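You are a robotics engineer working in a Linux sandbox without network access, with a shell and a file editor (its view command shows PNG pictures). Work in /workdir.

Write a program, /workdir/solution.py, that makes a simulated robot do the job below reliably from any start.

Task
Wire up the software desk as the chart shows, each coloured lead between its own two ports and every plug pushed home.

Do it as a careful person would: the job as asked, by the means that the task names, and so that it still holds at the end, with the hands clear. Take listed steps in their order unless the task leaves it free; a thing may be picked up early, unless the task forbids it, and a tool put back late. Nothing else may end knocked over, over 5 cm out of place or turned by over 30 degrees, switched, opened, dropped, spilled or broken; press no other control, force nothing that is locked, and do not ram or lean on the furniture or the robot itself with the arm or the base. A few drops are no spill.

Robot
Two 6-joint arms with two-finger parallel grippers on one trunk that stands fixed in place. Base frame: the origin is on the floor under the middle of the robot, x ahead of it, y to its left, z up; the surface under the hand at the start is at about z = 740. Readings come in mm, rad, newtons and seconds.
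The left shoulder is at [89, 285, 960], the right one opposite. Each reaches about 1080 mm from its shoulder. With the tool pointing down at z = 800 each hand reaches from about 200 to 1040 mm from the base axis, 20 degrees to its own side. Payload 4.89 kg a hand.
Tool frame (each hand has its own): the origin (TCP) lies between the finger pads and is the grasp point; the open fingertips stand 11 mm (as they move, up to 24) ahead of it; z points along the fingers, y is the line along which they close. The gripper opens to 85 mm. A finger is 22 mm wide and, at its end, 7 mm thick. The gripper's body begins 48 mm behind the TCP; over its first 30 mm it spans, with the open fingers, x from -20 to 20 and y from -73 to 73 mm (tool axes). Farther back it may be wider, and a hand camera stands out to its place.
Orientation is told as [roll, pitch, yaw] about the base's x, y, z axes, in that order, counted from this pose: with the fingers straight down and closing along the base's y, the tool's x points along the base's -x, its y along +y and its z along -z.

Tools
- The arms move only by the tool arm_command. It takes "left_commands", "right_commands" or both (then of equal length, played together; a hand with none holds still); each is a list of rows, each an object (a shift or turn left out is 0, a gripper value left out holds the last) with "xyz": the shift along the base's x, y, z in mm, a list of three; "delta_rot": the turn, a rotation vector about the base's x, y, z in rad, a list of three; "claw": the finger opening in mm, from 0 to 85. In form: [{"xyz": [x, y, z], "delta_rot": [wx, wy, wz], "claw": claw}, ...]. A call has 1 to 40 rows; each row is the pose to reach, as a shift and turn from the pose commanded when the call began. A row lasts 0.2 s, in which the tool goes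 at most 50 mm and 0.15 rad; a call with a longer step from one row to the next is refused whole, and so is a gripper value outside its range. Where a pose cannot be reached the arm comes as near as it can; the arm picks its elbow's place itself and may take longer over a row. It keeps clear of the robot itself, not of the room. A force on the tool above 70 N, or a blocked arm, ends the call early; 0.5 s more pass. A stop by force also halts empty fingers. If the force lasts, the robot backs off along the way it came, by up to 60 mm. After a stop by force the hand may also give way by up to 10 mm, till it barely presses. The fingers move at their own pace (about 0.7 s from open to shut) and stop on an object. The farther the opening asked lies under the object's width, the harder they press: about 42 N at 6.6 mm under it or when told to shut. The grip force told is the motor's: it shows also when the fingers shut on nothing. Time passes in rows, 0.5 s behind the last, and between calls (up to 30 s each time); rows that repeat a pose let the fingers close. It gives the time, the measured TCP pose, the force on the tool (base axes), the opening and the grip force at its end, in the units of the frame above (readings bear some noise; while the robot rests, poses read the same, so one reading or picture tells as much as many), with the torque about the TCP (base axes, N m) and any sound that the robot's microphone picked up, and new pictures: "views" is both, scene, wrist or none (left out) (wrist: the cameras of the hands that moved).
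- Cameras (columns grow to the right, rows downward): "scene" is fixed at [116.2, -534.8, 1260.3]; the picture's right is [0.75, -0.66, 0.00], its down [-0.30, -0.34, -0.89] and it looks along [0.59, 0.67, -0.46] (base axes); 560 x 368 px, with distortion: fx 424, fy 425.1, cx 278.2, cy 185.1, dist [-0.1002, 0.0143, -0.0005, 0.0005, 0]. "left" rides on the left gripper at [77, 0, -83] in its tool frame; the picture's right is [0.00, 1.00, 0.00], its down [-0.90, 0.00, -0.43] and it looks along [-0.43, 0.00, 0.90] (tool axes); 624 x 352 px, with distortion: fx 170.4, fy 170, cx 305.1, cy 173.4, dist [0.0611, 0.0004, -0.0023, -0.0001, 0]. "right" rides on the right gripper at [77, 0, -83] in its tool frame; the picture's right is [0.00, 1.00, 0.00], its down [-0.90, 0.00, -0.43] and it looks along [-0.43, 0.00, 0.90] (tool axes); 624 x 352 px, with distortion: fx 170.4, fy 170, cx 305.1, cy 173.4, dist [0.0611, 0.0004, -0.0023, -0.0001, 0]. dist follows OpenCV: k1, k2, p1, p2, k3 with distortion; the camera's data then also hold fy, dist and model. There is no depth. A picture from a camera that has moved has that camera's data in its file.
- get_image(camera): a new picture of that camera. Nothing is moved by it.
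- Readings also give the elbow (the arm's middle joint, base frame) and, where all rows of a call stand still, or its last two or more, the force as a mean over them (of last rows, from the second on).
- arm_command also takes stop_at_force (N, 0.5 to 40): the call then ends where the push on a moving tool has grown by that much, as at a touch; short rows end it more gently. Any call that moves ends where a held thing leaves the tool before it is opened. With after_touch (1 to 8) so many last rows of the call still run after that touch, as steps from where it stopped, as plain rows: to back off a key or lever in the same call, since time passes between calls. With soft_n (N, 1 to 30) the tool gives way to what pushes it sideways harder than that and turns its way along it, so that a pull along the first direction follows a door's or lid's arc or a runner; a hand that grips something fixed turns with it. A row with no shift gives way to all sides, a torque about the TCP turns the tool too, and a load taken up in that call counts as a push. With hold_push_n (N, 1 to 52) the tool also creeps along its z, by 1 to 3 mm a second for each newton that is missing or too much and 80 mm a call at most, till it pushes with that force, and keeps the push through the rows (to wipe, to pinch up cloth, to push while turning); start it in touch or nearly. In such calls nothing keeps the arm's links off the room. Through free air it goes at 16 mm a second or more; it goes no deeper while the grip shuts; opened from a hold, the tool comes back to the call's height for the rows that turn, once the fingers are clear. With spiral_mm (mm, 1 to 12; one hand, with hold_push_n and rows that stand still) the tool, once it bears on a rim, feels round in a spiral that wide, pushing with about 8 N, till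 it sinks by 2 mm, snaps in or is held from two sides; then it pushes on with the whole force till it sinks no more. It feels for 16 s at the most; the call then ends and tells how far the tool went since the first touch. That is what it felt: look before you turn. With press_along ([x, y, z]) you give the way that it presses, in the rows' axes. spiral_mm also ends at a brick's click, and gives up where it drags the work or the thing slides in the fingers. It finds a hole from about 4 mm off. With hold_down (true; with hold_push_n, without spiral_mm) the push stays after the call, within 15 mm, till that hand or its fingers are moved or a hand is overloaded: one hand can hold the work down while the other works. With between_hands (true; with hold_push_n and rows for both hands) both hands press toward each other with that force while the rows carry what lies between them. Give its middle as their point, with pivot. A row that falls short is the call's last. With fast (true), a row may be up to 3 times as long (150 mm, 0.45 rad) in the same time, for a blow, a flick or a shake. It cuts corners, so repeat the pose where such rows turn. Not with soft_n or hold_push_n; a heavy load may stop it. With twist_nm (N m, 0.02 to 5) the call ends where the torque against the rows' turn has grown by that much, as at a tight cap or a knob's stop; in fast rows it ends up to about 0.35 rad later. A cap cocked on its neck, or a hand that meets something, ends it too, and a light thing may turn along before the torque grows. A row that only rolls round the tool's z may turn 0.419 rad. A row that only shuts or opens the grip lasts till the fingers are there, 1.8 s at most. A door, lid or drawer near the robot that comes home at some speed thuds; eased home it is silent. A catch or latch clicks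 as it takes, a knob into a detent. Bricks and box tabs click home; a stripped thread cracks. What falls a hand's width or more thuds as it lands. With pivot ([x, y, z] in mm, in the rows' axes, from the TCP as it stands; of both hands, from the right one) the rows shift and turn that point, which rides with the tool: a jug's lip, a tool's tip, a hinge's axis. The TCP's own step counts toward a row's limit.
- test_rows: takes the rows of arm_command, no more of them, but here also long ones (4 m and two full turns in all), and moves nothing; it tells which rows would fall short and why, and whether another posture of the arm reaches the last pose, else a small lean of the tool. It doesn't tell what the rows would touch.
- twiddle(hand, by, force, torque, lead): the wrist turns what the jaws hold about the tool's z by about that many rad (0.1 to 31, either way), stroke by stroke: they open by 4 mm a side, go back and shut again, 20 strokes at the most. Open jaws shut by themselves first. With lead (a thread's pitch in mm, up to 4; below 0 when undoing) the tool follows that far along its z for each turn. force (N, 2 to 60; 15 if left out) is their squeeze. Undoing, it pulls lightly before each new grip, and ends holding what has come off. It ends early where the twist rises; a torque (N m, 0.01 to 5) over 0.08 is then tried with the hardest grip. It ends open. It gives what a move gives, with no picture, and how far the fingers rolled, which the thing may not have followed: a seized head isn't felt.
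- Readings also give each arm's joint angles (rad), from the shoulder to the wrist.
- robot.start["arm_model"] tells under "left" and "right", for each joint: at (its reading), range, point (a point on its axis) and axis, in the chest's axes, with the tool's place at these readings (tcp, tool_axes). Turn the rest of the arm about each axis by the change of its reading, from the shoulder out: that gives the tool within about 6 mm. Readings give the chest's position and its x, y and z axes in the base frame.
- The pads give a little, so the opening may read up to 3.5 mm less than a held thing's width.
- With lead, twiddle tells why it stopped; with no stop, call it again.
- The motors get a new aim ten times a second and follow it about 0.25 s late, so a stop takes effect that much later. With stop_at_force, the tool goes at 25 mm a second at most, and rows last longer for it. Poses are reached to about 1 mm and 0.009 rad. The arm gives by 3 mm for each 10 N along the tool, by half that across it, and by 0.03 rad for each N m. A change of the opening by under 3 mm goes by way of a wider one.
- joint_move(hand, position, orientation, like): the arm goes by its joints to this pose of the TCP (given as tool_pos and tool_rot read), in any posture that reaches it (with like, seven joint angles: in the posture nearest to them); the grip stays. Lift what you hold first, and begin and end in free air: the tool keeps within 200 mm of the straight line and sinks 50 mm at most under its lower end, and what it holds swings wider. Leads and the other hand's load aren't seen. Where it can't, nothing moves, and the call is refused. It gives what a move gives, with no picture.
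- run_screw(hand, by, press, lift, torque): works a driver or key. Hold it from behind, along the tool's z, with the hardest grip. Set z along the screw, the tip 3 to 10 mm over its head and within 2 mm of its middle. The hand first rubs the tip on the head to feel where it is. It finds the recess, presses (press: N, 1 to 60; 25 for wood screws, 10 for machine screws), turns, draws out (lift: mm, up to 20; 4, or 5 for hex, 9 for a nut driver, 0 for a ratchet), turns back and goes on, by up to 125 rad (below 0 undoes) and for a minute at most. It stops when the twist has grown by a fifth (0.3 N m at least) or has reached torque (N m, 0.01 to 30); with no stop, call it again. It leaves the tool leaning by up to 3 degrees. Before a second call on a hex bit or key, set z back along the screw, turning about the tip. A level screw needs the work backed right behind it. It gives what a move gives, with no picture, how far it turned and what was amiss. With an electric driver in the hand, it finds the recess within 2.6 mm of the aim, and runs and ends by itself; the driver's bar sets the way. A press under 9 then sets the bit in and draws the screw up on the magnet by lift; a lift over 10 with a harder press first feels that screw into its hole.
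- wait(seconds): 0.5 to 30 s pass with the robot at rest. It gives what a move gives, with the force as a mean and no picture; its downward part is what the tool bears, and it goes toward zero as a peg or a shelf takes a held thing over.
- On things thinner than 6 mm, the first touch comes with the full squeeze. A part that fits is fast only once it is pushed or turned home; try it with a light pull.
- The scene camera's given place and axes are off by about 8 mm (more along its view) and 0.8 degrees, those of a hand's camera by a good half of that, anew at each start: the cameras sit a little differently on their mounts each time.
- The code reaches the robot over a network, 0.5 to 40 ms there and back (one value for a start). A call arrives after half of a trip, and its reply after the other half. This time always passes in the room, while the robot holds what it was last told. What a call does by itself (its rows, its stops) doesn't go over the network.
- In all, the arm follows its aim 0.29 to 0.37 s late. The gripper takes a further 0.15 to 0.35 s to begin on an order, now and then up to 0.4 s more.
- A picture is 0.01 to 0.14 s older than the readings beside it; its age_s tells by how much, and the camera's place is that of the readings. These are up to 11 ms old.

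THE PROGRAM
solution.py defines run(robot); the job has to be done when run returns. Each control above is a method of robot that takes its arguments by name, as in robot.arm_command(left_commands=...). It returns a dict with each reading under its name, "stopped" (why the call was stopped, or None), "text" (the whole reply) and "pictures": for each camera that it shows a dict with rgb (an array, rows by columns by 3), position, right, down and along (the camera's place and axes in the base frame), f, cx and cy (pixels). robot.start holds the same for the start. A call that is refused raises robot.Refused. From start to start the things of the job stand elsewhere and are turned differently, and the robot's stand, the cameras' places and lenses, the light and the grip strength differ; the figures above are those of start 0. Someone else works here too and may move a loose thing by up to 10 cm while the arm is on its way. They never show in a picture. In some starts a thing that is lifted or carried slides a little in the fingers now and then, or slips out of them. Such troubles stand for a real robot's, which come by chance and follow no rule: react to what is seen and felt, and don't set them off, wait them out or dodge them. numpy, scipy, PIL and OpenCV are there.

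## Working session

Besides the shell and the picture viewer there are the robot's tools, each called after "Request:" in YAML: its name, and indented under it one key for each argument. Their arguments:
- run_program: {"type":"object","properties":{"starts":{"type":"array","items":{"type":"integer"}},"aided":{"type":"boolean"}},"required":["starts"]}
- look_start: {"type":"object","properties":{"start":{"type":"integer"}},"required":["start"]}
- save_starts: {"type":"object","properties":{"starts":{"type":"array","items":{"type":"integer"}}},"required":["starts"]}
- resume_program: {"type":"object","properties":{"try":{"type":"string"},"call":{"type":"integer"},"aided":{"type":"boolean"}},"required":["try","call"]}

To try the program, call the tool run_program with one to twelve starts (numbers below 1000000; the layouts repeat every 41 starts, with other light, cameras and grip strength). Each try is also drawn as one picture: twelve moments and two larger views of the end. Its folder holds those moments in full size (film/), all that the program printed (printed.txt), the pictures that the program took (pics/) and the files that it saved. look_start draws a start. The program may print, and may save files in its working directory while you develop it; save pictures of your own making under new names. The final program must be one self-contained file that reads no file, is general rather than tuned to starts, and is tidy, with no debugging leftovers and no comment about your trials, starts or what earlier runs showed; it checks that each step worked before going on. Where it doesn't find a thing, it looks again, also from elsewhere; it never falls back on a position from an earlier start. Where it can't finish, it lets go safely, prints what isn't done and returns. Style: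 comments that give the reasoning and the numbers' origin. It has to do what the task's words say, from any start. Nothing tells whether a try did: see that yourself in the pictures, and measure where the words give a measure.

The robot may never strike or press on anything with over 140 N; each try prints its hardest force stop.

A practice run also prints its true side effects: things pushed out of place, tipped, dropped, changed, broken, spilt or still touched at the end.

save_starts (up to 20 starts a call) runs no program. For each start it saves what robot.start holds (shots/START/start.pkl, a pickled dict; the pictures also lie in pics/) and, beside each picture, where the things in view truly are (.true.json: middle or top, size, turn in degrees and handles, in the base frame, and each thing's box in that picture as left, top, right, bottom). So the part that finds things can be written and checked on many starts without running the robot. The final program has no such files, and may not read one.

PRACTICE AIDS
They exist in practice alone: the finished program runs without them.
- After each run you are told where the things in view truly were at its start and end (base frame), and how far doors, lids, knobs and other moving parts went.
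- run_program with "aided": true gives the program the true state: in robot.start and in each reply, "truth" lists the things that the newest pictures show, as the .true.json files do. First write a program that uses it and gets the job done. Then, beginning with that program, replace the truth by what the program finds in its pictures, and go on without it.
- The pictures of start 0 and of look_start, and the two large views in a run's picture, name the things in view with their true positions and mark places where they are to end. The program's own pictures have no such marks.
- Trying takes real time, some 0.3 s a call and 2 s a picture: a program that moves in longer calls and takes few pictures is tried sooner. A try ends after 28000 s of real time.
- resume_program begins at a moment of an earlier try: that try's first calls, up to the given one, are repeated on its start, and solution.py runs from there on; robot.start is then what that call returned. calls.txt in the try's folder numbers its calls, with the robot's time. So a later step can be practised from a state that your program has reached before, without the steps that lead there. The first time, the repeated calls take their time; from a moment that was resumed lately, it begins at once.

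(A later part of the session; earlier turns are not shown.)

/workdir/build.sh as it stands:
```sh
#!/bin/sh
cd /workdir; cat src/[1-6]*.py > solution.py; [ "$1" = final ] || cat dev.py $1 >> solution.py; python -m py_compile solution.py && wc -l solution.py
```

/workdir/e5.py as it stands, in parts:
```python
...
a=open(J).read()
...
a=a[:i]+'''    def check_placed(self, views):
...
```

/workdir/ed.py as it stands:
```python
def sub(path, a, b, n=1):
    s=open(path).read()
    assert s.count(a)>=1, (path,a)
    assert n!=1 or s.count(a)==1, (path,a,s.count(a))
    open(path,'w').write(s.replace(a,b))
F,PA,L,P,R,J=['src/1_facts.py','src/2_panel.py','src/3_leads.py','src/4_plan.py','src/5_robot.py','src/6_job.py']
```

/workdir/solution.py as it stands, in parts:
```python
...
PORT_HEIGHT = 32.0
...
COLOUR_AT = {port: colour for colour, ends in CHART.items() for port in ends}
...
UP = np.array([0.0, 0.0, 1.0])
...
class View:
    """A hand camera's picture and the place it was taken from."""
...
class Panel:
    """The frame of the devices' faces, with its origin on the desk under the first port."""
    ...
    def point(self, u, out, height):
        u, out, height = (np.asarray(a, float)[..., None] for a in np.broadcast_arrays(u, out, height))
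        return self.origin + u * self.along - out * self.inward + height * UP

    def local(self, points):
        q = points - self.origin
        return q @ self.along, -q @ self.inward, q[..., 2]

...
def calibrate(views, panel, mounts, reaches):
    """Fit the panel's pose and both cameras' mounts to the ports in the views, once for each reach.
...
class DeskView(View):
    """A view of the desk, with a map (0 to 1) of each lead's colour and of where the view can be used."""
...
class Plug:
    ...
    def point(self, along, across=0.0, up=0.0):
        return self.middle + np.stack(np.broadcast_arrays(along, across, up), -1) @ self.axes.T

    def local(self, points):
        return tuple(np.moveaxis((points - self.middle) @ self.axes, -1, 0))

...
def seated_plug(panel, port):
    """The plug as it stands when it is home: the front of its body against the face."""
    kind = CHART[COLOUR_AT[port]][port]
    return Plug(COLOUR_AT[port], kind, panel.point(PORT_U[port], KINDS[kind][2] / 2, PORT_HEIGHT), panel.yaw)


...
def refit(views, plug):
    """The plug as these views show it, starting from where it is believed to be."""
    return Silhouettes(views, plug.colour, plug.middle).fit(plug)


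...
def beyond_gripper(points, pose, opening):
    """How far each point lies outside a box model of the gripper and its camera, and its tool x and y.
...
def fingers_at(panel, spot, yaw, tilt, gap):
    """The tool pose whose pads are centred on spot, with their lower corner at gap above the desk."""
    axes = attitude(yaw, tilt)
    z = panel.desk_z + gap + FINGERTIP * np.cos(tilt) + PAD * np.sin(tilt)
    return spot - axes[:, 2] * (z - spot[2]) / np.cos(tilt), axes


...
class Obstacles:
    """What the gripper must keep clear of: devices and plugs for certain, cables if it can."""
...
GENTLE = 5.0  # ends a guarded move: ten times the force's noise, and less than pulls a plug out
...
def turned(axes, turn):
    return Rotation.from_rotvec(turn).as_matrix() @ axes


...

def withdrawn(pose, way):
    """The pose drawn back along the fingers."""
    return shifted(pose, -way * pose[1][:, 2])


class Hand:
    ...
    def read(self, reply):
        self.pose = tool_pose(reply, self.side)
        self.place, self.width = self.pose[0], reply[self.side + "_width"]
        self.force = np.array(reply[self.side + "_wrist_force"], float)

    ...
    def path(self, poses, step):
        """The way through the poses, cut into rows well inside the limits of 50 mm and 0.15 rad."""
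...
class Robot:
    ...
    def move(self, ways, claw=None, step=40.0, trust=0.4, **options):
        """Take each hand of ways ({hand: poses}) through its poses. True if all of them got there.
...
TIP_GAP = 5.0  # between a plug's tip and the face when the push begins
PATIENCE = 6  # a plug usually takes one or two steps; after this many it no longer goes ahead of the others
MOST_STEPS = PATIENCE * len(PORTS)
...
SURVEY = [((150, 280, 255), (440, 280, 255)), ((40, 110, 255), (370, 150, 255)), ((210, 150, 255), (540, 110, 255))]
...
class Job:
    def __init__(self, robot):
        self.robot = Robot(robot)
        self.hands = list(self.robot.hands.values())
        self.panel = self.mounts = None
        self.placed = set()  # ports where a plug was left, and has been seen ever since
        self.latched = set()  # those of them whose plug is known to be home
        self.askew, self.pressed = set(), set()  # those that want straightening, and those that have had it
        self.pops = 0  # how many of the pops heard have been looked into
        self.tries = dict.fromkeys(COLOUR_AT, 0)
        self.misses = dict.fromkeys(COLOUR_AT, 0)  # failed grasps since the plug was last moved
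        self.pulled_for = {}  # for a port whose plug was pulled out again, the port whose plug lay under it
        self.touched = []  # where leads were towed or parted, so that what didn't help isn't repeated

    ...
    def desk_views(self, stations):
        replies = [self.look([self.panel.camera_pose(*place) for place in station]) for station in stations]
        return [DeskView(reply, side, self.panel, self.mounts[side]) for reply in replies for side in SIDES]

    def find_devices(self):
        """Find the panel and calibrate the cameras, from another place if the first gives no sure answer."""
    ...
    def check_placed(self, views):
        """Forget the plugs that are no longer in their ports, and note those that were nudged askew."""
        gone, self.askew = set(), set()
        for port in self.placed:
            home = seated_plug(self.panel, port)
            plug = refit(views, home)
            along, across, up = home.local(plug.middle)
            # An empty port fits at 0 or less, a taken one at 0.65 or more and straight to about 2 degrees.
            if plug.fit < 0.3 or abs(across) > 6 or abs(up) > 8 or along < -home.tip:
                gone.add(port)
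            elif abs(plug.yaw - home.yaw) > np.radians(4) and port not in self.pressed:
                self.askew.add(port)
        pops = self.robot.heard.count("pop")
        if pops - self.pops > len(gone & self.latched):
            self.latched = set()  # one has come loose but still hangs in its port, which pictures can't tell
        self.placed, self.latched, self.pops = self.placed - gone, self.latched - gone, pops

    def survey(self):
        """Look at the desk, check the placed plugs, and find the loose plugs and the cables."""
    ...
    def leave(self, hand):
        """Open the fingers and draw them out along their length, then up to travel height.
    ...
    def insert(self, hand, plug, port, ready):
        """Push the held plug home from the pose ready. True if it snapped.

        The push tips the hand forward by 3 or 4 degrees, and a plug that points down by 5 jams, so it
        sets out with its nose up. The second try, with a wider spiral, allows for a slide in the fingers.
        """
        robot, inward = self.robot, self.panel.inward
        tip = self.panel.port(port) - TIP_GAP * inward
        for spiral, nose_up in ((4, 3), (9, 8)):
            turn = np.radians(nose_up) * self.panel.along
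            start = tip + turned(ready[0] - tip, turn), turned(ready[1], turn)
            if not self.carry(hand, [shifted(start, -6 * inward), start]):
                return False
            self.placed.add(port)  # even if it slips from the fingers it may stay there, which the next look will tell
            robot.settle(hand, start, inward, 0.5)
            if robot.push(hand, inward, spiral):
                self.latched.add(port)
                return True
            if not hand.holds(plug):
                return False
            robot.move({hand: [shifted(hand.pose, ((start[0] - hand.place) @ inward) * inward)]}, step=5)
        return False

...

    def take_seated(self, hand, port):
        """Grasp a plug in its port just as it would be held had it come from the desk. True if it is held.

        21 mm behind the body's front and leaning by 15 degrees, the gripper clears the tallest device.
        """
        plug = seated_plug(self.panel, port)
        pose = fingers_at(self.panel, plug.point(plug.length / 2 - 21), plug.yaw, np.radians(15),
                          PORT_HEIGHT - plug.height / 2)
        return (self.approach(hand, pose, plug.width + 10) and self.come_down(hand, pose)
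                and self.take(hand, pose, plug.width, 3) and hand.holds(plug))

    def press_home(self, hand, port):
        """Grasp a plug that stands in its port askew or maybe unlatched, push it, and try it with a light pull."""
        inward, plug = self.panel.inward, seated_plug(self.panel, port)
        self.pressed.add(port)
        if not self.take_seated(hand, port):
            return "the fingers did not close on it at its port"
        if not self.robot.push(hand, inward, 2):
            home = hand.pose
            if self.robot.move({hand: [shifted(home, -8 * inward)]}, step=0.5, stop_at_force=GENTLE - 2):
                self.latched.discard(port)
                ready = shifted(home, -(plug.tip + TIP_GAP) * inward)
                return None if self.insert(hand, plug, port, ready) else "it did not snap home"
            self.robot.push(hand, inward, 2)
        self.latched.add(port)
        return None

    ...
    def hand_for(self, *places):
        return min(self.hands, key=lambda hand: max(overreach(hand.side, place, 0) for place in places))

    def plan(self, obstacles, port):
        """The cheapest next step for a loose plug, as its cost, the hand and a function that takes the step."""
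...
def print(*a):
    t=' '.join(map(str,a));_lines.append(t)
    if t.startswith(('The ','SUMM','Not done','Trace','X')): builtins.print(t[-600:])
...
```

View /workdir/v/a.png

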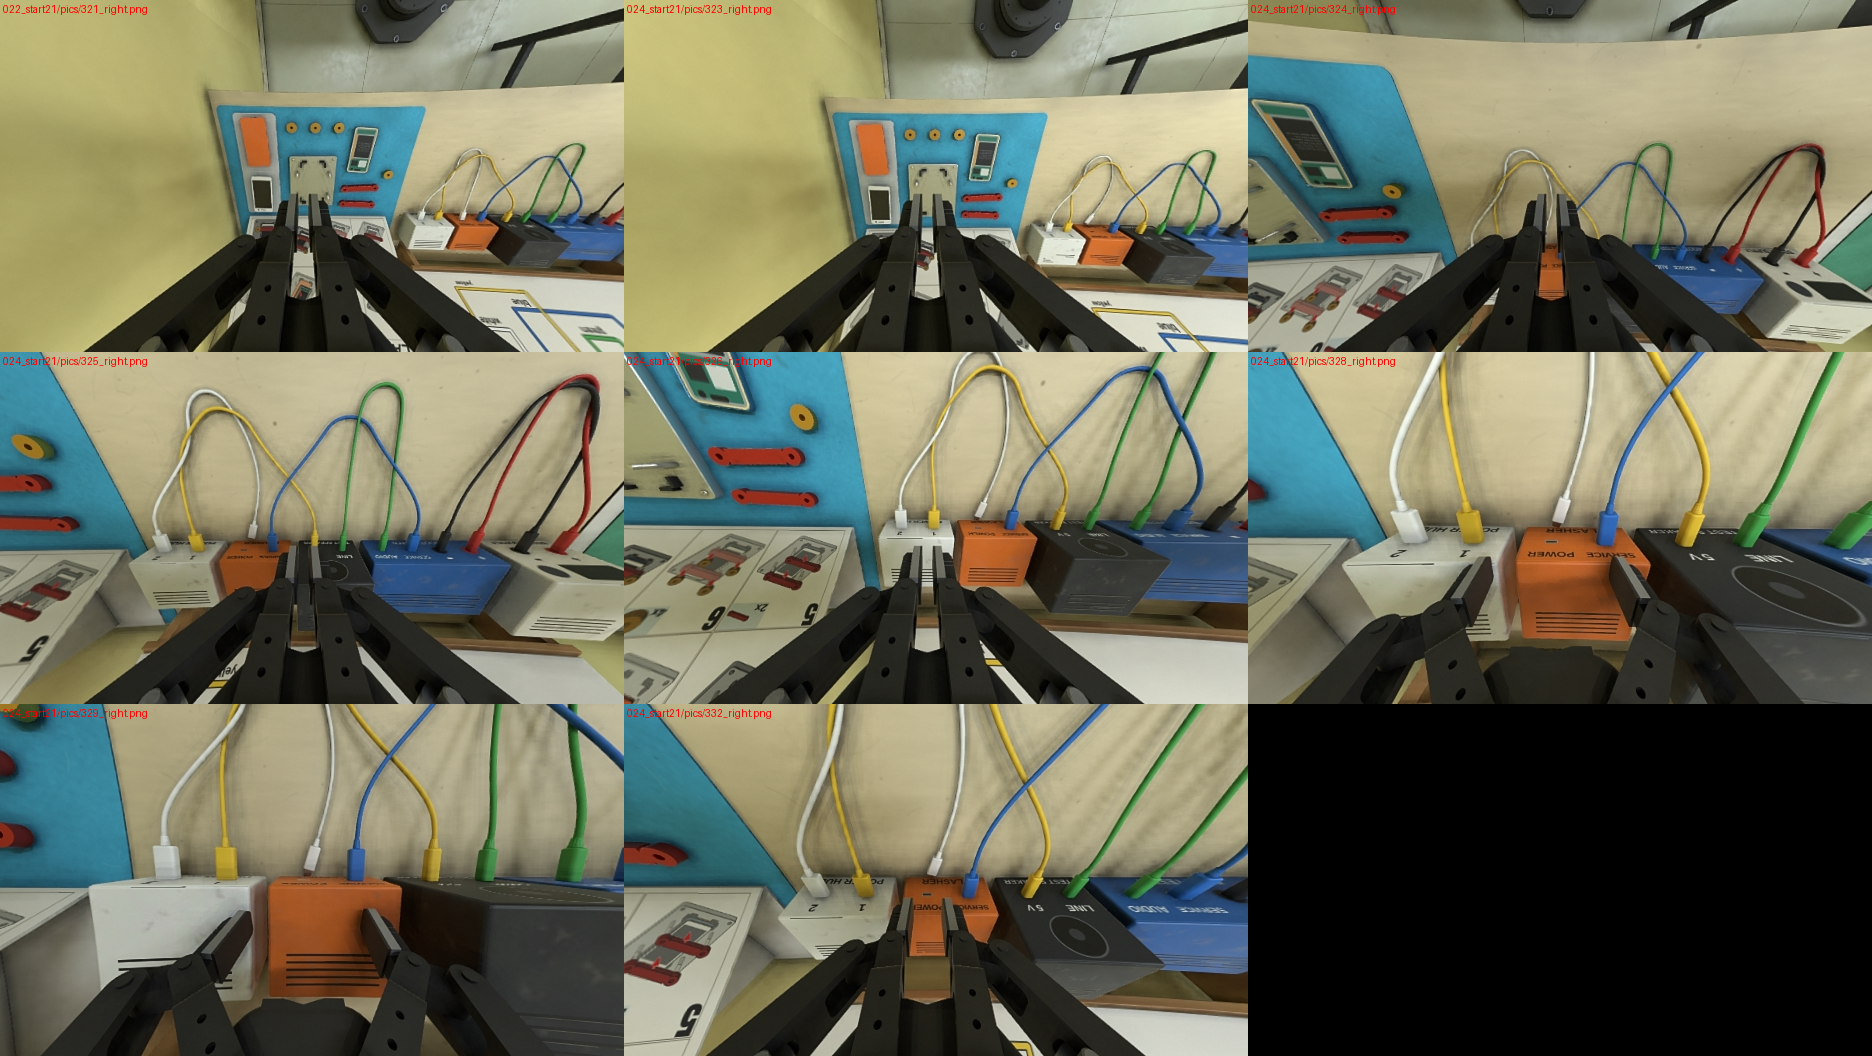

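```bash
cd /workdir && cp old/solution_022.py solution.py && cat runs/022_start21/pics/320_right.json; echo; sed -n 1,140p src/4_plan.py
```

```text
{"position": [666.1, -102.8, 995.5], "right": [-0.0024, 1.0, 0.0008], "down": [0.9032, 0.0018, 0.4291], "along": [0.4291, 0.0017, -0.9032], "f": 170.4, "cx": 305.1, "cy": 173.4, "fy": 170.0, "dist": [0.0611, 0.0004, -0.0023, -0.0001, 0], "model": "radial", "age_s": 0.05}
# ---------------------------------------------------------------------------------------------------
# Choosing a grasp and an order. Costs share one scale: 1 is a nuisance, 10 a good chance of trouble.
# ---------------------------------------------------------------------------------------------------
IMPOSSIBLE = 100.0
FINGER = 7.0  # the thickness of a fingertip
PINCH_OPENING = CABLE + 7  # to come down astride a cable
LOW_GAP, HIGH_GAP = 0.5, CABLE + 0.4  # under the fingertips: just off the desk, or just over a cable on it
TOW_GAP = 7.0  # a towed cable passes over those on the desk, and falls gently from there
PARTING = 18.0  # the opening at which two plugs have rolled out from under the fingertips
WRIST = np.radians(150)  # the last joint turns by 175 degrees, and the arm's own swing takes up to 25 of them
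ARM_BASE = {"left": np.array([60.0, 420.0]), "right": np.array([60.0, -420.0])}  # from the arm model


def beyond_gripper(points, pose, opening):
    """How far each point lies outside a box model of the gripper and its camera, and its tool x and y.

    The widths are those of the robot's description, filled in from pictures of the fingers. The
    model only widens away from the fingertips, so it also holds for the way in along the fingers.
    """
    x, y, z = ((points - pose[0]) @ pose[1]).T
    half_y = np.interp(z, [-68, -27, -10, 13, 14, FINGERTIP], [65, *(opening / 2 + np.array([32, 16, 13, 8, FINGER]))])
    half_x = np.interp(z, [-80, -78, -16, -14, 13, 14], [38, 20, 20, 13.5, 13.5, PAD])
    half_x = np.where((x > 0) & (z < -60), 97, half_x)
    return np.max([abs(x) - half_x, abs(y) - half_y, z - FINGERTIP], axis=0), x, y


def overreach(side, place, tilt):
    """How far a place lies beyond easy reach. The arm is straight at 923 mm, and 4 mm later per degree of lean."""
    return np.linalg.norm(place[:2] - ARM_BASE[side]) - 900 - 4 * np.degrees(tilt)


def fingers_at(panel, spot, yaw, tilt, gap):
    """The tool pose whose pads are centred on spot, with their lower corner at gap above the desk."""
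    axes = attitude(yaw, tilt)
    z = panel.desk_z + gap + FINGERTIP * np.cos(tilt) + PAD * np.sin(tilt)
    return spot - axes[:, 2] * (z - spot[2]) / np.cos(tilt), axes


def top_of(panel, plug):
    return plug.middle[2] + plug.height / 2 - panel.desk_z


class Grasp:
    """A way to take a plug from above.

    back is the way from the body's front to the pads' middle. The fingers lean by tilt, and do so
    again at the port, more by the plug's dip, so that it is level there. They may come down turned by
    swivel against the plug, which they then turn into line as they shut. With a sweep they first come
    down shut, shifted by that much, and move in just over the plug, pushing a cable off it.
    """

    def __init__(self, back, tilt, gap, swivel, opening):
        self.back, self.tilt, self.gap, self.swivel, self.opening = back, tilt, gap, swivel, opening
        self.sweep, self.cost = None, IMPOSSIBLE

    def spot(self, plug):
        return plug.point(plug.length / 2 - self.back)

    def pose(self, panel, plug):
        return fingers_at(panel, self.spot(plug), plug.yaw + self.swivel, self.tilt, self.gap)

    def skimming_pose(self, panel, plug):
        highest = top_of(panel, plug) + plug.length / 2 * abs(np.sin(plug.dip))
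        return fingers_at(panel, self.spot(plug), plug.yaw + self.swivel, 0.0, highest + 1)

    def home_pose(self, panel, plug, port, held_at):
        """The tool pose at which the plug is home in the port, if it was grasped with the TCP at held_at."""
        along, _, up = (held_at - self.spot(plug)) @ plug.moved(0, self.swivel).axes
        place = panel.port(port) + (along - self.back) * panel.inward + up * UP
        return place, attitude(panel.yaw, self.tilt + plug.dip)


class Obstacles:
    """What the gripper must keep clear of: devices and plugs for certain, cables if it can."""

    def __init__(self, panel, seated, loose, cables):
        self.panel, self.seated, self.loose, self.cables = panel, set(seated), loose, cables
        faces = [panel.point(*np.ix_(np.linspace(left, right, 25), [0], np.linspace(0, top, 14))).reshape(-1, 3)
                 for left, right, top, _ in DEVICES]
        self.crossing = lru_cache(maxsize=None)(self.crossing)
        self.fixed = np.concatenate(faces + [seated_plug(panel, port).edges(behind=SLEEVE) for port in seated])

    def solids_near(self, place, port):
        """All but the plug for this port. Other loose plugs count a little smaller, as a nudge does them no harm."""
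        solids = np.concatenate([self.fixed] + [plug.edges(margin=-1.5) for other, plug in self.loose.items()
                                                if other != port and plug.fit > LEAST_FIT])
        return solids[np.linalg.norm(solids[:, :2] - place[:2], axis=1) < 150]

    def other_leads(self, colour):
        return np.concatenate([points for name, points in self.cables.items() if name != colour])

    def crossing(self, colour, other):
        """Whether two leads cross. They are then often interlocked, and the first to be moved drags the other."""
        return bool(np.any(distance_to(self.cables[colour], self.cables[other]) < 5))

    def cables_near(self, plug):
        """The cables and other plugs' metal tips round a plug, without itself and the start of its own cable."""
        along, across, up = plug.local(self.cables[plug.colour])
        own = (abs(across) < plug.width / 2 + 5) & (along < plug.length / 2 + plug.tip + 5) & (up < plug.height / 2 + 6)
        tips = [other.point(other.length / 2 + np.arange(other.tip)) for other in self.loose.values()
                if other is not plug and other.fit > LEAST_FIT]
        points = np.concatenate([self.cables[plug.colour][~own], self.other_leads(plug.colour)] + tips)
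        return points[np.linalg.norm(points - plug.middle, axis=1) < 75]

    @staticmethod
    def solid_cost(solids, pose, opening):
        """Poses are reached to 1 mm or so, and 8 N from above knock a seated plug out."""
        gap = beyond_gripper(solids, pose, opening)[0].min(initial=np.inf)
        return IMPOSSIBLE if gap < 2 else 3 * np.exp((2 - gap) / 3)

    def cable_cost(self, cables, pose, opening, gap, top):
        """The cost of the cables in the way when the fingers come down on something of height top.

        A point stands for about 1 mm of cable. Between the fingers it would be taken along. Under their
        tips it keeps them 3.5 mm off the desk, which is the worse the flatter the thing is. Against
        their sides it is just bent away, which matters only close behind a seated plug.
        """
        outside, x, y = beyond_gripper(cables, pose, opening)
        _, out, height = self.panel.local(cables)
        reached = 0.1 + 0.9 * ramp(height, gap - 1, gap + 2) if gap > CABLE else 1.0
        between = reached * ramp(abs(y) - opening / 2, 2, -1) * ramp(abs(x), PAD + 4, PAD)
        under = reached * ramp(abs(y) - opening / 2, FINGER + 2, FINGER - 1) * ramp(abs(x), PAD + 2, PAD - 1)
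        brushed = ramp(outside, 3, 0) * (0.06 + 0.4 * ramp(out, 70, 50) * (height > 10))
        landing = np.interp(top, [CABLE, 6.5, 10], [12, 8, 3]) * (1 - np.exp(-under.sum() / 5))
        return 0.7 * between.sum() + landing + brushed.sum()


def direct_grasp(obstacles, cables, port, side):
    """Of about a thousand ways to come straight down on a plug, the safest both there and at its port."""
    panel, plug = obstacles.panel, obstacles.loose[port]
    solids, port_solids = (obstacles.solids_near(place, port) for place in (plug.middle, panel.port(port)))
    top = top_of(panel, plug)
    best = Grasp(16.5, 0.0, LOW_GAP, 0.0, plug.width + 10)
    # One that points at the robot is taken with the hand the other way round, only to be turned.
    backward = abs(plug.yaw) > WRIST
    tilts = np.radians([0] if backward else [0, 5, 10, 15, 21])
    # Held above the cables, the fingers need a tall, square plug and no swivel, or they ride over it as they shut.
    gaps = (LOW_GAP, HIGH_GAP) if plug.height > HIGH_GAP + 3 and plug.width != plug.height else (LOW_GAP,)
    # At 16.5 mm the pads stay 5.5 mm short of the face when the plug is home.
    for gap, back, tilt in product(gaps, np.arange(16.5, plug.length + 1, 3.0), tilts):
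```

```bash
cd /workdir && cat > endfit.py <<'EOF'
"""Refit the seated plugs in a final-build run's own pictures (calibrating from its first pictures)."""
import sys, glob, json, os, numpy as np
from PIL import Image
import solution as S
from scipy.spatial.transform import Rotation
def reply(run, n):
    r = {'pictures': {}}
    for side in S.SIDES:
        f = f'runs/{run}/pics/{n:03d}_{side}'
        if not os.path.exists(f + '.png'): continue
        p = json.load(open(f + '.json')); p['rgb'] = np.array(Image.open(f + '.png').convert('RGB'))
        r['pictures'][side] = p
        r[side + '_tool_rot'] = [0, 0, 0]
        r[side + '_tool_pos'] = np.array(p['position']) - S.FINGERS_DOWN @ S.CAMERA_AT
    return r
def load(run):
    ns = sorted(int(os.path.basename(f)[:3]) for f in glob.glob(f'runs/{run}/pics/*_right.png') if os.path.exists(f.replace('right', 'left')))
    ns = [n for n in ns if n > 0]
    views = [S.View(reply(run, n), s) for n in ns[:5] for s in S.SIDES]
    panel, _ = max(map(S.find_panel, views[:2]), key=lambda f: f[1])
    panel, mounts, _, _ = S.calibrate(views[:2], panel, dict.fromkeys(S.SIDES, np.zeros(6)), (14,))
    panel, mounts, c, m = S.calibrate(views, panel, mounts, (14, 6, 3))
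    return ns, panel, mounts
def fits(run, group, panel, mounts, ports):
    views = [S.DeskView(reply(run, n), s, panel, mounts[s]) for n in group for s in S.SIDES]
    out = []
    for port in ports:
        home = S.seated_plug(panel, port); p = S.refit(views, home)
        out.append('%d: fit %.2f %s yaw %.1f dip %.1f' % (port, p.fit, np.round(home.local(p.middle), 1), np.degrees(p.yaw - home.yaw), np.degrees(p.dip)))
    return ' | '.join(out)
def one(run):
    ns, panel, mounts = load(run)
    t = run + ' ' + fits(run, ns[-4:-1], panel, mounts, (9, 11))
    if os.environ.get('ALL'):
        for k in range(1, 7): t += '\n   ' + str(ns[-4 - 3 * k:-1 - 3 * k]) + fits(run, ns[-4 - 3 * k:-1 - 3 * k], panel, mounts, (9, 11))
    return t
if __name__ == '__main__':
    from multiprocessing import Pool
    for t in Pool(4).imap(one, sys.argv[1:]): print(t)
EOF
OMP_NUM_THREADS=1 ALL=1 python endfit.py 022_start21; OMP_NUM_THREADS=1 python endfit.py 022_start2{0,2,3,4,5,6,7,8,9}
python - <<'EOF'
from PIL import Image, ImageDraw
import numpy as np
d='/workdir/runs/022_start21/pics/'
ims=[]
for n in ('308','311','318','320'):
    im=Image.open(d+n+'_right.png').convert('RGB').crop((255,170,355,250)).resize((400,320),Image.LANCZOS); ImageDraw.Draw(im).text((3,3),n,fill=(255,0,0)); ims.append(np.array(im))
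Image.fromarray(np.hstack(ims)).save('/workdir/v/a.png')
EOF
```

```text
022_start21 9: fit 0.79 [-1.3 -0.1 -0.8] yaw 1.2 dip -7.2 | 11: fit 0.80 [ 0.9 -0.2  0.1] yaw -1.5 dip 0.5
   [306, 307, 308]9: fit 0.79 [-1.7  2.3 -0.4] yaw -4.8 dip -7.9 | 11: fit 0.81 [ 0.8 -0.2  0. ] yaw -1.8 dip 0.6
   [288, 289, 290]9: fit 0.79 [-1.5  2.1 -0.6] yaw -5.2 dip -7.6 | 11: fit 0.81 [ 0.7 -0.1  0.2] yaw -1.6 dip 1.2
   [262, 263, 264]9: fit 0.79 [-1.4  2.  -0.8] yaw -5.2 dip -7.4 | 11: fit 0.80 [0.7 0.1 0.4] yaw -1.1 dip 1.3
   [239, 240, 241]9: fit 0.79 [-1.6  2.  -0.5] yaw -5.3 dip -7.0 | 11: fit 0.80 [0.4 0.2 0.4] yaw -1.3 dip 1.0
   [220, 221, 222]9: fit 0.80 [-1.5  1.9 -0.7] yaw -5.5 dip -7.4 | 11: fit 0.81 [ 0.7 -0.3  0.2] yaw -1.6 dip 0.3
   [200, 201, 202]9: fit 0.78 [-1.4  2.1 -0.4] yaw -4.7 dip -8.4 | 11: fit 0.81 [ 0.9 -0.1  0.3] yaw -1.2 dip 1.0
022_start20 9: fit 0.78 [-0.4  1.1  0.4] yaw 1.8 dip -0.4 | 11: fit 0.79 [1.  0.3 0.3] yaw -1.5 dip 0.6
022_start22 9: fit 0.79 [-0.3  1.   0.5] yaw 1.9 dip 0.4 | 11: fit 0.81 [1.1 0.3 0.2] yaw -0.5 dip 0.9
022_start23 9: fit 0.78 [-0.4  1.2  0.6] yaw 2.0 dip 1.6 | 11: fit 0.79 [1.4 0.5 0.7] yaw -1.2 dip 2.3
022_start24 9: fit 0.79 [-0.2  1.3  0.3] yaw 2.3 dip 1.8 | 11: fit 0.80 [1.6 0.2 0.3] yaw -1.5 dip 1.5
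022_start25 9: fit 0.79 [-0.8  1.7  0.5] yaw 1.5 dip 0.4 | 11: fit 0.83 [0.1 1.  0.7] yaw -0.8 dip 1.6
022_start26 9: fit 0.80 [-0.7  0.9  0.5] yaw 0.5 dip 0.1 | 11: fit 0.82 [1.1 0.5 0. ] yaw -0.9 dip 0.3
022_start27 9: fit 0.82 [-0.6  1.5  0.4] yaw 0.3 dip 1.6 | 11: fit 0.82 [ 1.2  0.6 -0.2] yaw -0.7 dip -0.1
022_start28 9: fit 0.78 [0.  0.4 0.2] yaw 1.3 dip 0.6 | 11: fit 0.80 [ 1.6 -0.4  0.3] yaw -1.1 dip 1.6
022_start29 9: fit 0.78 [-0.6  1.2  0.6] yaw 1.9 dip -1.8 | 11: fit 0.81 [0.7 0.8 0.4] yaw -0.7 dip 1.3
```

View /workdir/v/a.png

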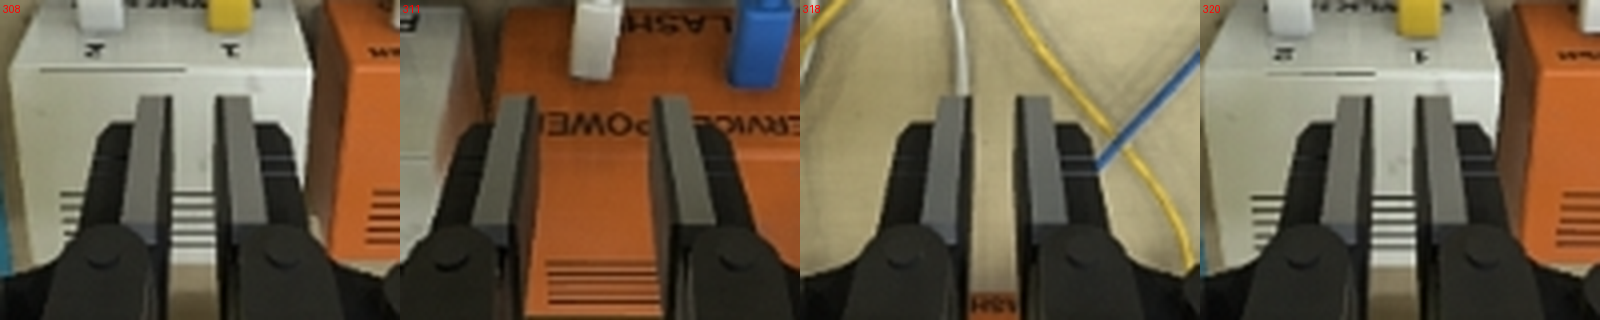

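```bash
cd /workdir && python - <<'EOF'
import glob,re,collections
st=collections.defaultdict(list)
for f in sorted(glob.glob('runs/01[5-9]_*/dev.txt')+glob.glob('runs/02[01]_*/dev.txt')):
    cur=None
    for l in open(f):
        m=re.match(r'  connect (\d+) .*gap ([\d.]+) .*back ([\d.]+) tilt (-?\d+)',l)
        if m: cur=(int(m[1]),float(m[3]),int(m[4])); off=None
        if l.startswith('  ASIDE') or l.startswith('#'): cur=None
        m=re.match(r'    take #\d+ \w+ off \[(.*?)\]',l)
        if m: off=float(m[1].split()[-1])
        m=re.match(r'    insert #\d+ (\w+) past home \[(.*)\] w ([\d.-]+)',l)
        if m and cur:
            st[cur[0]].append((cur[1],cur[2],m[1],float(m[3]),off,f.split('/')[1],m[2]))
for p in sorted(st):
    w=sorted(x[3] for x in st[p]); med=w[len(w)//2]
    print(p,len(w),'med',med,'low',[(x[0],x[1],x[2],x[3],x[4],x[5]) for x in st[p] if x[3]<med-1.5])
print(collections.Counter((x[0],x[1]) for x in st[9]))
EOF
sed -n 140,200p src/4_plan.py
cat > endfit2.py <<'EOF'
from endfit import *
def two(run):
    ns, panel, mounts = load(run)
    views = [S.DeskView(reply(run, n), s, panel, mounts[s]) for n in ns[-4:-1] for s in S.SIDES]
    o=[]
    for port in range(12):
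        home = S.seated_plug(panel, port); p = S.refit(views, home)
        o.append((np.degrees(p.yaw-home.yaw),np.degrees(p.dip),home.local(p.middle)[0],home.local(p.middle)[2]))
    return o
if __name__ == '__main__':
    from multiprocessing import Pool
    r=np.array(Pool(4).map(two, sys.argv[1:]))
    np.set_printoptions(linewidth=200,suppress=True,precision=1)
    for k,n in enumerate(('yaw','dip','along','up')): print(n); print(r[:,:,k])
EOF
OMP_NUM_THREADS=1 python endfit2.py 022_start2{0,1,2,3,4,5,6,7,8,9}
```

```text
0 84 med 10.0 low [(19.5, 10, 'False', 0.2, 1.3, '019_start44'), (19.5, 10, 'False', 0.0, 0.2, '019_start51'), (22.5, 15, 'False', 0.0, 0.5, '020_start43'), (22.5, 15, 'False', 0.0, -0.2, '020_start57'), (19.5, 10, 'False', 0.0, -0.1, '020_start85')]
1 85 med 10.0 low [(19.5, 10, 'False', 0.2, -0.5, '019_start49')]
2 75 med 10.0 low []
3 83 med 10.0 low [(19.5, 5, 'False', 0.0, -0.4, '020_start53'), (19.5, 0, 'False', 0.2, 0.5, '020_start89'), (25.5, 15, 'False', 0.0, 0.1, '020_start98')]
4 84 med 14.0 low [(16.5, 21, 'False', 0.0, -0.3, '019_start42'), (16.5, 21, 'False', 0.1, -0.3, '019_start55'), (28.5, 21, 'False', 0.0, 0.3, '019_start60'), (19.5, 21, 'False', 0.0, 0.4, '020_start59')]
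5 78 med 8.8 low [(16.5, 15, 'False', 0.0, 0.1, '019_start53'), (16.5, 15, 'False', 0.0, -0.5, '019_start82')]
6 78 med 8.9 low [(16.5, 15, 'False', 0.0, -0.1, '020_start97')]
7 80 med 10.0 low [(19.5, 15, 'False', 0.0, 0.7, '019_start54'), (19.5, 15, 'False', 0.0, 0.4, '020_start52'), (16.5, 15, 'False', 0.1, 2.6, '020_start58'), (19.5, 15, 'False', 0.0, -0.0, '020_start99')]
8 80 med 14.0 low []
9 75 med 12.0 low [(16.5, 10, 'False', 0.1, -0.1, '020_start94'), (16.5, 15, 'False', 0.0, 1.2, '021_start87')]
10 75 med 16.0 low [(19.5, 10, 'False', 0.0, 0.2, '019_start45'), (16.5, 15, 'False', 0.0, 0.1, '019_start50')]
11 74 med 16.0 low [(28.5, 10, 'False', 0.0, 1.2, '019_start56')]
Counter({(16.5, 10): 39, (16.5, 15): 16, (19.5, 10): 10, (22.5, 10): 6, (22.5, 15): 2, (16.5, 0): 1, (16.5, 21): 1})
    for gap, back, tilt in product(gaps, np.arange(16.5, plug.length + 1, 3.0), tilts):
        # The length over which the pads' leaning lower edge overlaps the body's side by 2 mm.
        overlapping = (top - 2 - gap) / max(np.tan(tilt), 1e-3)
        contact = min(back + PAD, plug.length) - max(back - PAD, back + PAD - overlapping)
        grasp = Grasp(back, tilt, gap, 0.0, plug.width)
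        place = grasp.pose(panel, plug)[0]
        home = grasp.home_pose(panel, plug, port, place)
        cost = (0.25 * (2 * PAD - contact) + (2 + 4 * ramp(plug.height, 10, 8)) * (gap > LOW_GAP)
                + obstacles.solid_cost(port_solids, home, plug.width) * (not plug.on_edge and not backward)
                + 0.4 * max(0, overreach(side, place, tilt), overreach(side, home[0], tilt))
                + 0.3 * max(0, np.degrees(tilt + plug.dip) - 25))
        if contact < 9 or cost >= best.cost:
            continue
        for swivel, play in product(np.radians([0, 10, -10, 20, -20] if gap == LOW_GAP else [0]), (10, 14, 6)):
            opening = KINDS[plug.kind][0] + play + 2 * PAD * np.tan(abs(swivel))
            grasp = Grasp(back, tilt, gap, swivel + np.pi * backward, opening)
            grasp.cost = cost + 0.2 * abs(np.degrees(swivel)) + {10: 0, 14: 0.3, 6: 1.5}[play]
            if grasp.cost < best.cost:
                pose = grasp.pose(panel, plug)
                grasp.cost += obstacles.solid_cost(solids, pose, opening)
                grasp.cost += obstacles.cable_cost(cables, pose, opening, gap, top)
                best = min(best, grasp, key=lambda g: g.cost)
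    return best


def sweeping_grasp(obstacles, cables, port, side):
    """A grasp that first pushes aside the cable that lies over the plug, or None if there is no such."""
    panel, plug = obstacles.panel, obstacles.loose[port]
    top = top_of(panel, plug)
    along, across, _ = plug.local(cables)
    height = panel.local(cables)[2]
    near = (abs(along + 4) < plug.length / 2 + 8) & (abs(across) < plug.width / 2 + 10)
    covering = cables[near & (height > top - 1), :2]
    if len(covering) < 4:
        return None
    # Where that cable slopes down beside the plug it is drawn along as well.
    swept = near & (height > CABLE + 1)
    grasp = direct_grasp(obstacles, cables[~swept], port, side)
    course = np.linalg.svd(covering - covering.mean(0))[2][0]
    place, axes = grasp.skimming_pose(panel, plug)
    solids, high = obstacles.solids_near(place, port), cables[height > top - 2]
    entries = []
    for way, turn in product((12, 17, 22, 28, 35, 43), np.radians(np.arange(0, 360, 22.5))):
        outward = heading(plug.yaw + turn)
        glancing = abs(outward[:2] @ course)
        if glancing < 0.75:
            poses = [(place + part * way * outward, axes) for part in (1, 0.5, 0)]
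            landing = np.sum(ramp(beyond_gripper(high, poses[0], 0)[0], 4, 1))
            # Pushed toward the rear the cable is best out of the way: it then can't hang on the tip.
            cost = (0.08 * way + 4 * glancing - np.cos(turn) + landing
                    + max(obstacles.solid_cost(solids, pose, 0) for pose in poses))
            entries.append((cost, way * outward))
    cost, grasp.sweep = min(entries, key=lambda entry: entry[0])
    grasp.cost += 5 + cost
    return grasp


def best_grasp(obstacles, port, side):
    cables = obstacles.cables_near(obstacles.loose[port])
    direct = direct_grasp(obstacles, cables, port, side)
    sweeping = sweeping_grasp(obstacles, cables, port, side) if direct.cost > 6 else None
yaw
[[ 1.5  0.3  0.3 -0.5  1.5 -0.1 -0.2  2.7 -1.5  1.8  0.7 -1.5]
 [ 1.9  0.5  0.2 -0.5  2.1  0.5 -0.1  2.6 -1.1  1.2 -0.6 -1.5]
 [ 4.5  1.4  1.   0.2  1.7 -0.2 -0.1  2.  -1.5  1.9 -0.8 -0.5]
 [ 1.4  2.2  0.8 -0.1  2.8  0.5  0.4  1.  -2.2  2.  -0.7 -1.2]
 [ 1.8  0.5  0.1 -0.3  2.3  0.5  0.5  2.1 -1.6  2.3  1.  -1.5]
 [ 1.9  1.1  0.5  0.3  1.7  0.6  1.   1.3 -1.4  1.5 -1.  -0.8]
 [ 2.   1.1  0.2  0.6  1.6  0.8  0.   1.5 -2.4  0.5 -0.7 -0.9]
 [ 1.9  2.   1.1  1.4  2.3  0.7  0.5  3.6  0.7  0.3  0.4 -0.7]
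 [ 1.8  0.5  0.2 -0.5  3.8  0.8  0.5  1.3 -1.6  1.3 -0.3 -1.1]
 [ 1.9  2.   0.7  0.2  2.   0.8  0.5  1.2 -1.8  1.9 -0.5 -0.7]]
dip
[[ 0.5  0.3  0.1  0.8  0.6 -0.6  0.2 -0.4 -0.9 -0.4 -0.   0.6]
 [ 0.9  0.  -0.5  0.1  0.2 -1.4  0.  -0.4 -0.8 -7.2  0.   0.5]
 [-0.3  0.4 -0.9  0.5  0.2 -0.7 -0.2  0.1 -0.8  0.4  4.5  0.9]
 [-0.3  0.3  0.9 -0.3  1.6 -1.4  0.2 -0.7 -0.7  1.6  2.8  2.3]
 [-0.5 -0.8  0.4  0.2 -1.2 -0.6  0.4 -0.3 -1.   1.8  1.   1.5]
 [ 1.   0.6 -0.5  0.4  0.2 -1.2  0.5  0.7 -1.2  0.4  1.5  1.6]
 [ 0.4  0.3 -1.3 -1.2  0.2 -1.1 -0.2 -0.8 -0.1  0.1  0.7  0.3]
 [ 1.1  0.7 -1.  -0.5  0.3 -0.7  0.6 -1.  -1.2  1.6 -0.9 -0.1]
 [ 1.   0.1  0.2 -0.5 -1.8 -0.1  0.3 -0.5  0.1  0.6  0.3  1.6]
 [ 0.7  0.9 -1.7 -0.8 -0.9 -1.1  0.  -0.6 -1.3 -1.8  1.5  1.3]]
along
[[-0.2  1.2  0.4  1.8  0.   0.7  1.   0.2  0.2 -0.4 -0.5  1. ]
 [ 0.6  2.7  0.5  2.4  0.6  0.1  0.2  0.   1.  -1.3 -0.3  0.9]
 [ 0.3  2.1  0.2  2.   0.7 -0.   0.1  0.   1.1 -0.3 -1.1  1.1]
 [ 1.7  4.3  0.8  3.6  0.6  0.5  0.8  0.   1.  -0.4 -0.9  1.4]
 [ 1.7  5.3  0.5  3.9  0.6  0.5  0.1 -0.   1.  -0.2 -0.9  1.6]
 [ 0.2  1.5  0.3  2.  -0.2  0.6  1.   0.1  0.4 -0.8 -0.9  0.1]
 [ 0.7  2.2  0.6  3.6  0.2  0.7  0.6 -0.1  0.9 -0.7 -0.7  1.1]
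 [ 1.4  4.4  0.7  3.6  0.   1.   0.7  0.   0.8 -0.6 -0.4  1.2]
 [ 1.4  2.7  0.6  2.5  0.8  0.7  0.8  0.1  1.3  0.  -0.5  1.6]
 [ 1.5  3.6  0.5  3.6  0.3  0.6  1.   0.2  1.1 -0.6 -0.4  0.7]]
up
[[ 0.4  0.3  0.6  0.3  0.6  0.4 -0.4 -0.1  0.1  0.4 -0.4  0.3]
 [ 0.4 -0.1  0.6  0.1  0.7  0.6 -0.1  0.2  0.5 -0.8 -0.3  0.1]
 [-0.  -0.1  0.3  0.2  0.5  0.5 -0.2 -0.1  0.3  0.5  0.9  0.2]
 [ 0.4 -0.   0.6  0.2  1.2  0.9  0.1  0.5  0.7  0.6  0.6  0.7]
 [ 0.8  0.1  0.5 -0.3  1.   0.4  0.1  0.4  1.   0.3  0.2  0.3]
 [ 0.6  0.1  0.6  0.4  0.4  0.3  0.1  0.7  0.6  0.5  0.3  0.7]
 [ 0.1 -0.3  0.7  0.4  0.3  0.2  0.4  0.6  0.3  0.5  0.   0. ]
 [ 0.7  0.2  0.5  0.3  0.6  0.3  0.2  0.5  0.8  0.4 -0.5 -0.2]
 [ 0.5  0.1  0.4 -0.1  0.9  0.3 -0.1  0.2  0.1  0.2 -0.1  0.3]
 [ 0.5  0.1  0.8  0.5  0.7  0.4 -0.4  0.2  0.7  0.6  0.2  0.4]]
```

```bash
cd /workdir && python - <<'EOF'
exec(open('ed.py').read())
sub(J,'''        self.askew, self.pressed = set(), set()  # those that want straightening, and those that have had it
''','''        self.askew = {}  # those that want straightening, and how far each dips
        self.presses = dict.fromkeys(COLOUR_AT, 0)
''')
sub(J,'''        gone, self.askew = set(), set()
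''','''        gone, self.askew = set(), {}
''')
sub(J,'''            elif abs(plug.yaw - home.yaw) > np.radians(4) and port not in self.pressed:
                self.askew.add(port)
''','''            elif max(abs(plug.yaw - home.yaw), abs(plug.dip)) > np.radians(4) and self.presses[port] < 2:
                self.askew[port] = np.clip(plug.dip, -PLAY, PLAY)
''')
sub(J,'''PATIENCE = 6  #''','''PLAY = np.radians(8)  # how far the shortest plug can lean in its port
PATIENCE = 6  #''')
sub(J,'''    def take_seated(self, hand, port):
        """Grasp a plug in its port just as it would be held had it come from the desk. True if it is held.

        21 mm behind the body's front and leaning by 15 degrees, the gripper clears the tallest device.
        """
        plug = seated_plug(self.panel, port)
        pose = fingers_at(self.panel, plug.point(plug.length / 2 - 21), plug.yaw, np.radians(15),
                          PORT_HEIGHT - plug.height / 2)
''','''    def take_seated(self, hand, port, below=0.0, lean=0.0):
        """Grasp a plug in its port, with the fingertips that far below its underside. True if it is held.

        21 mm behind the body's front and leaning by 15 degrees or more, the gripper clears the tallest device.
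        """
        plug = seated_plug(self.panel, port)
        pose = fingers_at(self.panel, plug.point(plug.length / 2 - 21), plug.yaw, np.radians(15) + lean,
                          PORT_HEIGHT - plug.height / 2 - below)
''')
sub(J,'''        """Grasp a plug that stands in its port askew or maybe unlatched, push it, and try it with a light pull."""
        inward, plug = self.panel.inward, seated_plug(self.panel, port)
        self.pressed.add(port)
        if not self.take_seated(hand, port):
            return "the fingers did not close on it at its port"
''','''        """Grasp a plug that stands in its port askew or maybe unlatched, push it, and try it with a light pull.

        A drooping plug is 3 mm lower where it is held. The fingers square it sideways, and the wrist levels it.
        """
        inward, plug, dip = self.panel.inward, seated_plug(self.panel, port), self.askew.get(port, 0.0)
        self.presses[port] += 1
        if not self.take_seated(hand, port, 6.0, max(0.0, -dip)):
            return "the fingers did not close on it at its port"
        level = swung(hand.pose, self.panel.port(port), dip * self.panel.along)
        self.robot.move({hand: [level]}, stop_at_force=GENTLE - 2)
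''')
sub(J,'''            turn = np.radians(nose_up) * self.panel.along
            start = tip + turned(ready[0] - tip, turn), turned(ready[1], turn)
''','''            start = swung(ready, tip, np.radians(nose_up) * self.panel.along)
''')
sub(R,'''def withdrawn(pose, way):''','''def swung(pose, pivot, turn):
    return pivot + turned(pose[0] - pivot, turn), turned(pose[1], turn)


def withdrawn(pose, way):''')
EOF
cat inj2.py; cat > exp.py <<'EOF'
def _run(robot):
    j=Job(robot); j.find_devices()
    rng=np.random.default_rng(int(abs(robot.start['left_tool_pos'][0])*10))
    def measure(tag):
        views=j.desk_views(SURVEY); j.check_placed(views)
        t=[]
        for port in sorted(j.placed):
            home=seated_plug(j.panel,port); p=refit(views,home)
            t.append('%d:(y%.0f d%.0f a%.1f)'%(port,np.degrees(p.yaw-home.yaw),np.degrees(p.dip),home.local(p.middle)[0]))
        print('X',tag,' '.join(t),'askew',sorted(j.askew),'latched',sorted(j.latched),'pops',j.robot.heard.count('pop'))
    ins=Job.insert
    def bent(s,hand,plug,port,ready):
        r=ins(s,hand,plug,port,ready)
        if r and not s.presses[port]:
            a=rng.choice([12,12,-12]); b=rng.choice([0,6,-6])
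            s.robot.move({hand:[swung(hand.pose,s.panel.port(port),np.radians(a)*s.panel.along+np.radians(b)*UP)]},stop_at_force=8)
            print('X bent',port,a,b,s.robot.reply['stopped'],s.robot.heard[-1:])
        return r
    Job.insert=bent
    for k in range(4):
        ob=j.survey()
        plans={p:j.plan(ob,p) for p in (9,10,11,7,6,8) if p in ob.loose}
        plans={p:v for p,v in plans.items() if v[0]<6}
        if not plans: break
        p=next(iter(plans)); _,hand,step=plans[p]; step(); j.leave(hand)
    Job.insert=ins
    measure('before')
    for rep in range(2):
        for port in (sorted(j.askew) if rep else sorted(j.placed)):
            hand=j.hand_for(j.panel.port(port)); r=j.press_home(hand,port); w=hand.width; j.leave(hand)
            print('X press',port,r,w)
        measure('after')
        if not j.askew: break
EOF
./build.sh exp.py; python - <<'EOF'
import solution as S, numpy as np
panel=S.Panel(800,300,740,0)
ob=S.Obstacles(panel,[],{}, {})
for below in (0,6):
  for lean in (0,8):
    o=[]
    for port in range(12):
        plug=S.seated_plug(panel,port)
        ob=S.Obstacles(panel,[p for p in range(12) if p!=port],{}, {})
        pose=S.fingers_at(panel,plug.point(plug.length/2-21),plug.yaw,np.radians(15+lean),S.PORT_HEIGHT-plug.height/2-below)
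        g=S.beyond_gripper(ob.fixed,pose,plug.width+10)[0].min()
        g2=S.beyond_gripper(ob.fixed,S.swung(pose,panel.port(port),-np.radians(lean)*panel.along),plug.width+8)[0].min()
        o.append('%.1f/%.1f'%(g,g2))
    print(below,lean,' '.join(o))
EOF
```

```text
# practice only: exercise the tipped lay-down and the final straightening
_ins=Job.insert
def _insert(j,hand,plug,port,ready):
    if not hasattr(j,'refuse'): j.refuse=set(np.random.default_rng(int(abs(j.panel.pose[1])*1000)).choice(12,2,replace=False).tolist())
    if port in j.refuse:
        j.refuse.discard(port); print('  INJ refuse',port); return False
    return _ins(j,hand,plug,port,ready)
Job.insert=_insert
_cp=Job.check_placed
def _check(j,views):
    _cp(j,views)
    if j.askew: print('  askew',j.askew)
    if len(j.latched)==12:
        if not hasattr(j,'extra'): j.extra=set(np.random.default_rng(int(abs(j.panel.pose[0])*1000)).choice(12,2,replace=False).tolist())
        j.askew|=j.extra-j.pressed
Job.check_placed=_check
_wrap(Job,'lay_down',lambda j,r,h,o,p,held,place,roll=0:print('    laid #%d'%j.robot.robot.n,_loc(j,h.place),np.degrees(j.robot.reply[h.side+'_tool_rot']).round(),'roll %d'%np.degrees(roll)))
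1743 solution.py
0 0 8.6/8.6 8.6/8.6 8.8/8.8 8.8/8.8 8.8/8.8 8.8/8.8 9.4/9.4 9.4/9.4 8.3/8.3 8.7/8.7 8.3/8.3 8.3/8.3
0 8 10.0/9.5 10.0/9.5 9.3/9.1 9.3/9.1 8.7/8.8 9.5/9.1 8.5/8.4 8.5/8.4 8.7/8.5 8.7/8.5 8.7/8.5 8.7/8.5
6 0 6.7/6.7 6.7/6.7 7.5/7.5 7.5/7.5 7.5/7.5 7.5/7.5 7.3/7.3 7.3/7.3 7.1/7.1 7.1/7.1 7.1/7.1 7.1/7.1
6 8 7.2/7.6 7.2/7.6 7.4/7.7 7.4/7.7 6.8/7.1 7.5/7.8 8.5/8.4 8.1/8.4 6.8/7.3 6.8/7.3 6.8/7.3 6.8/7.3
```

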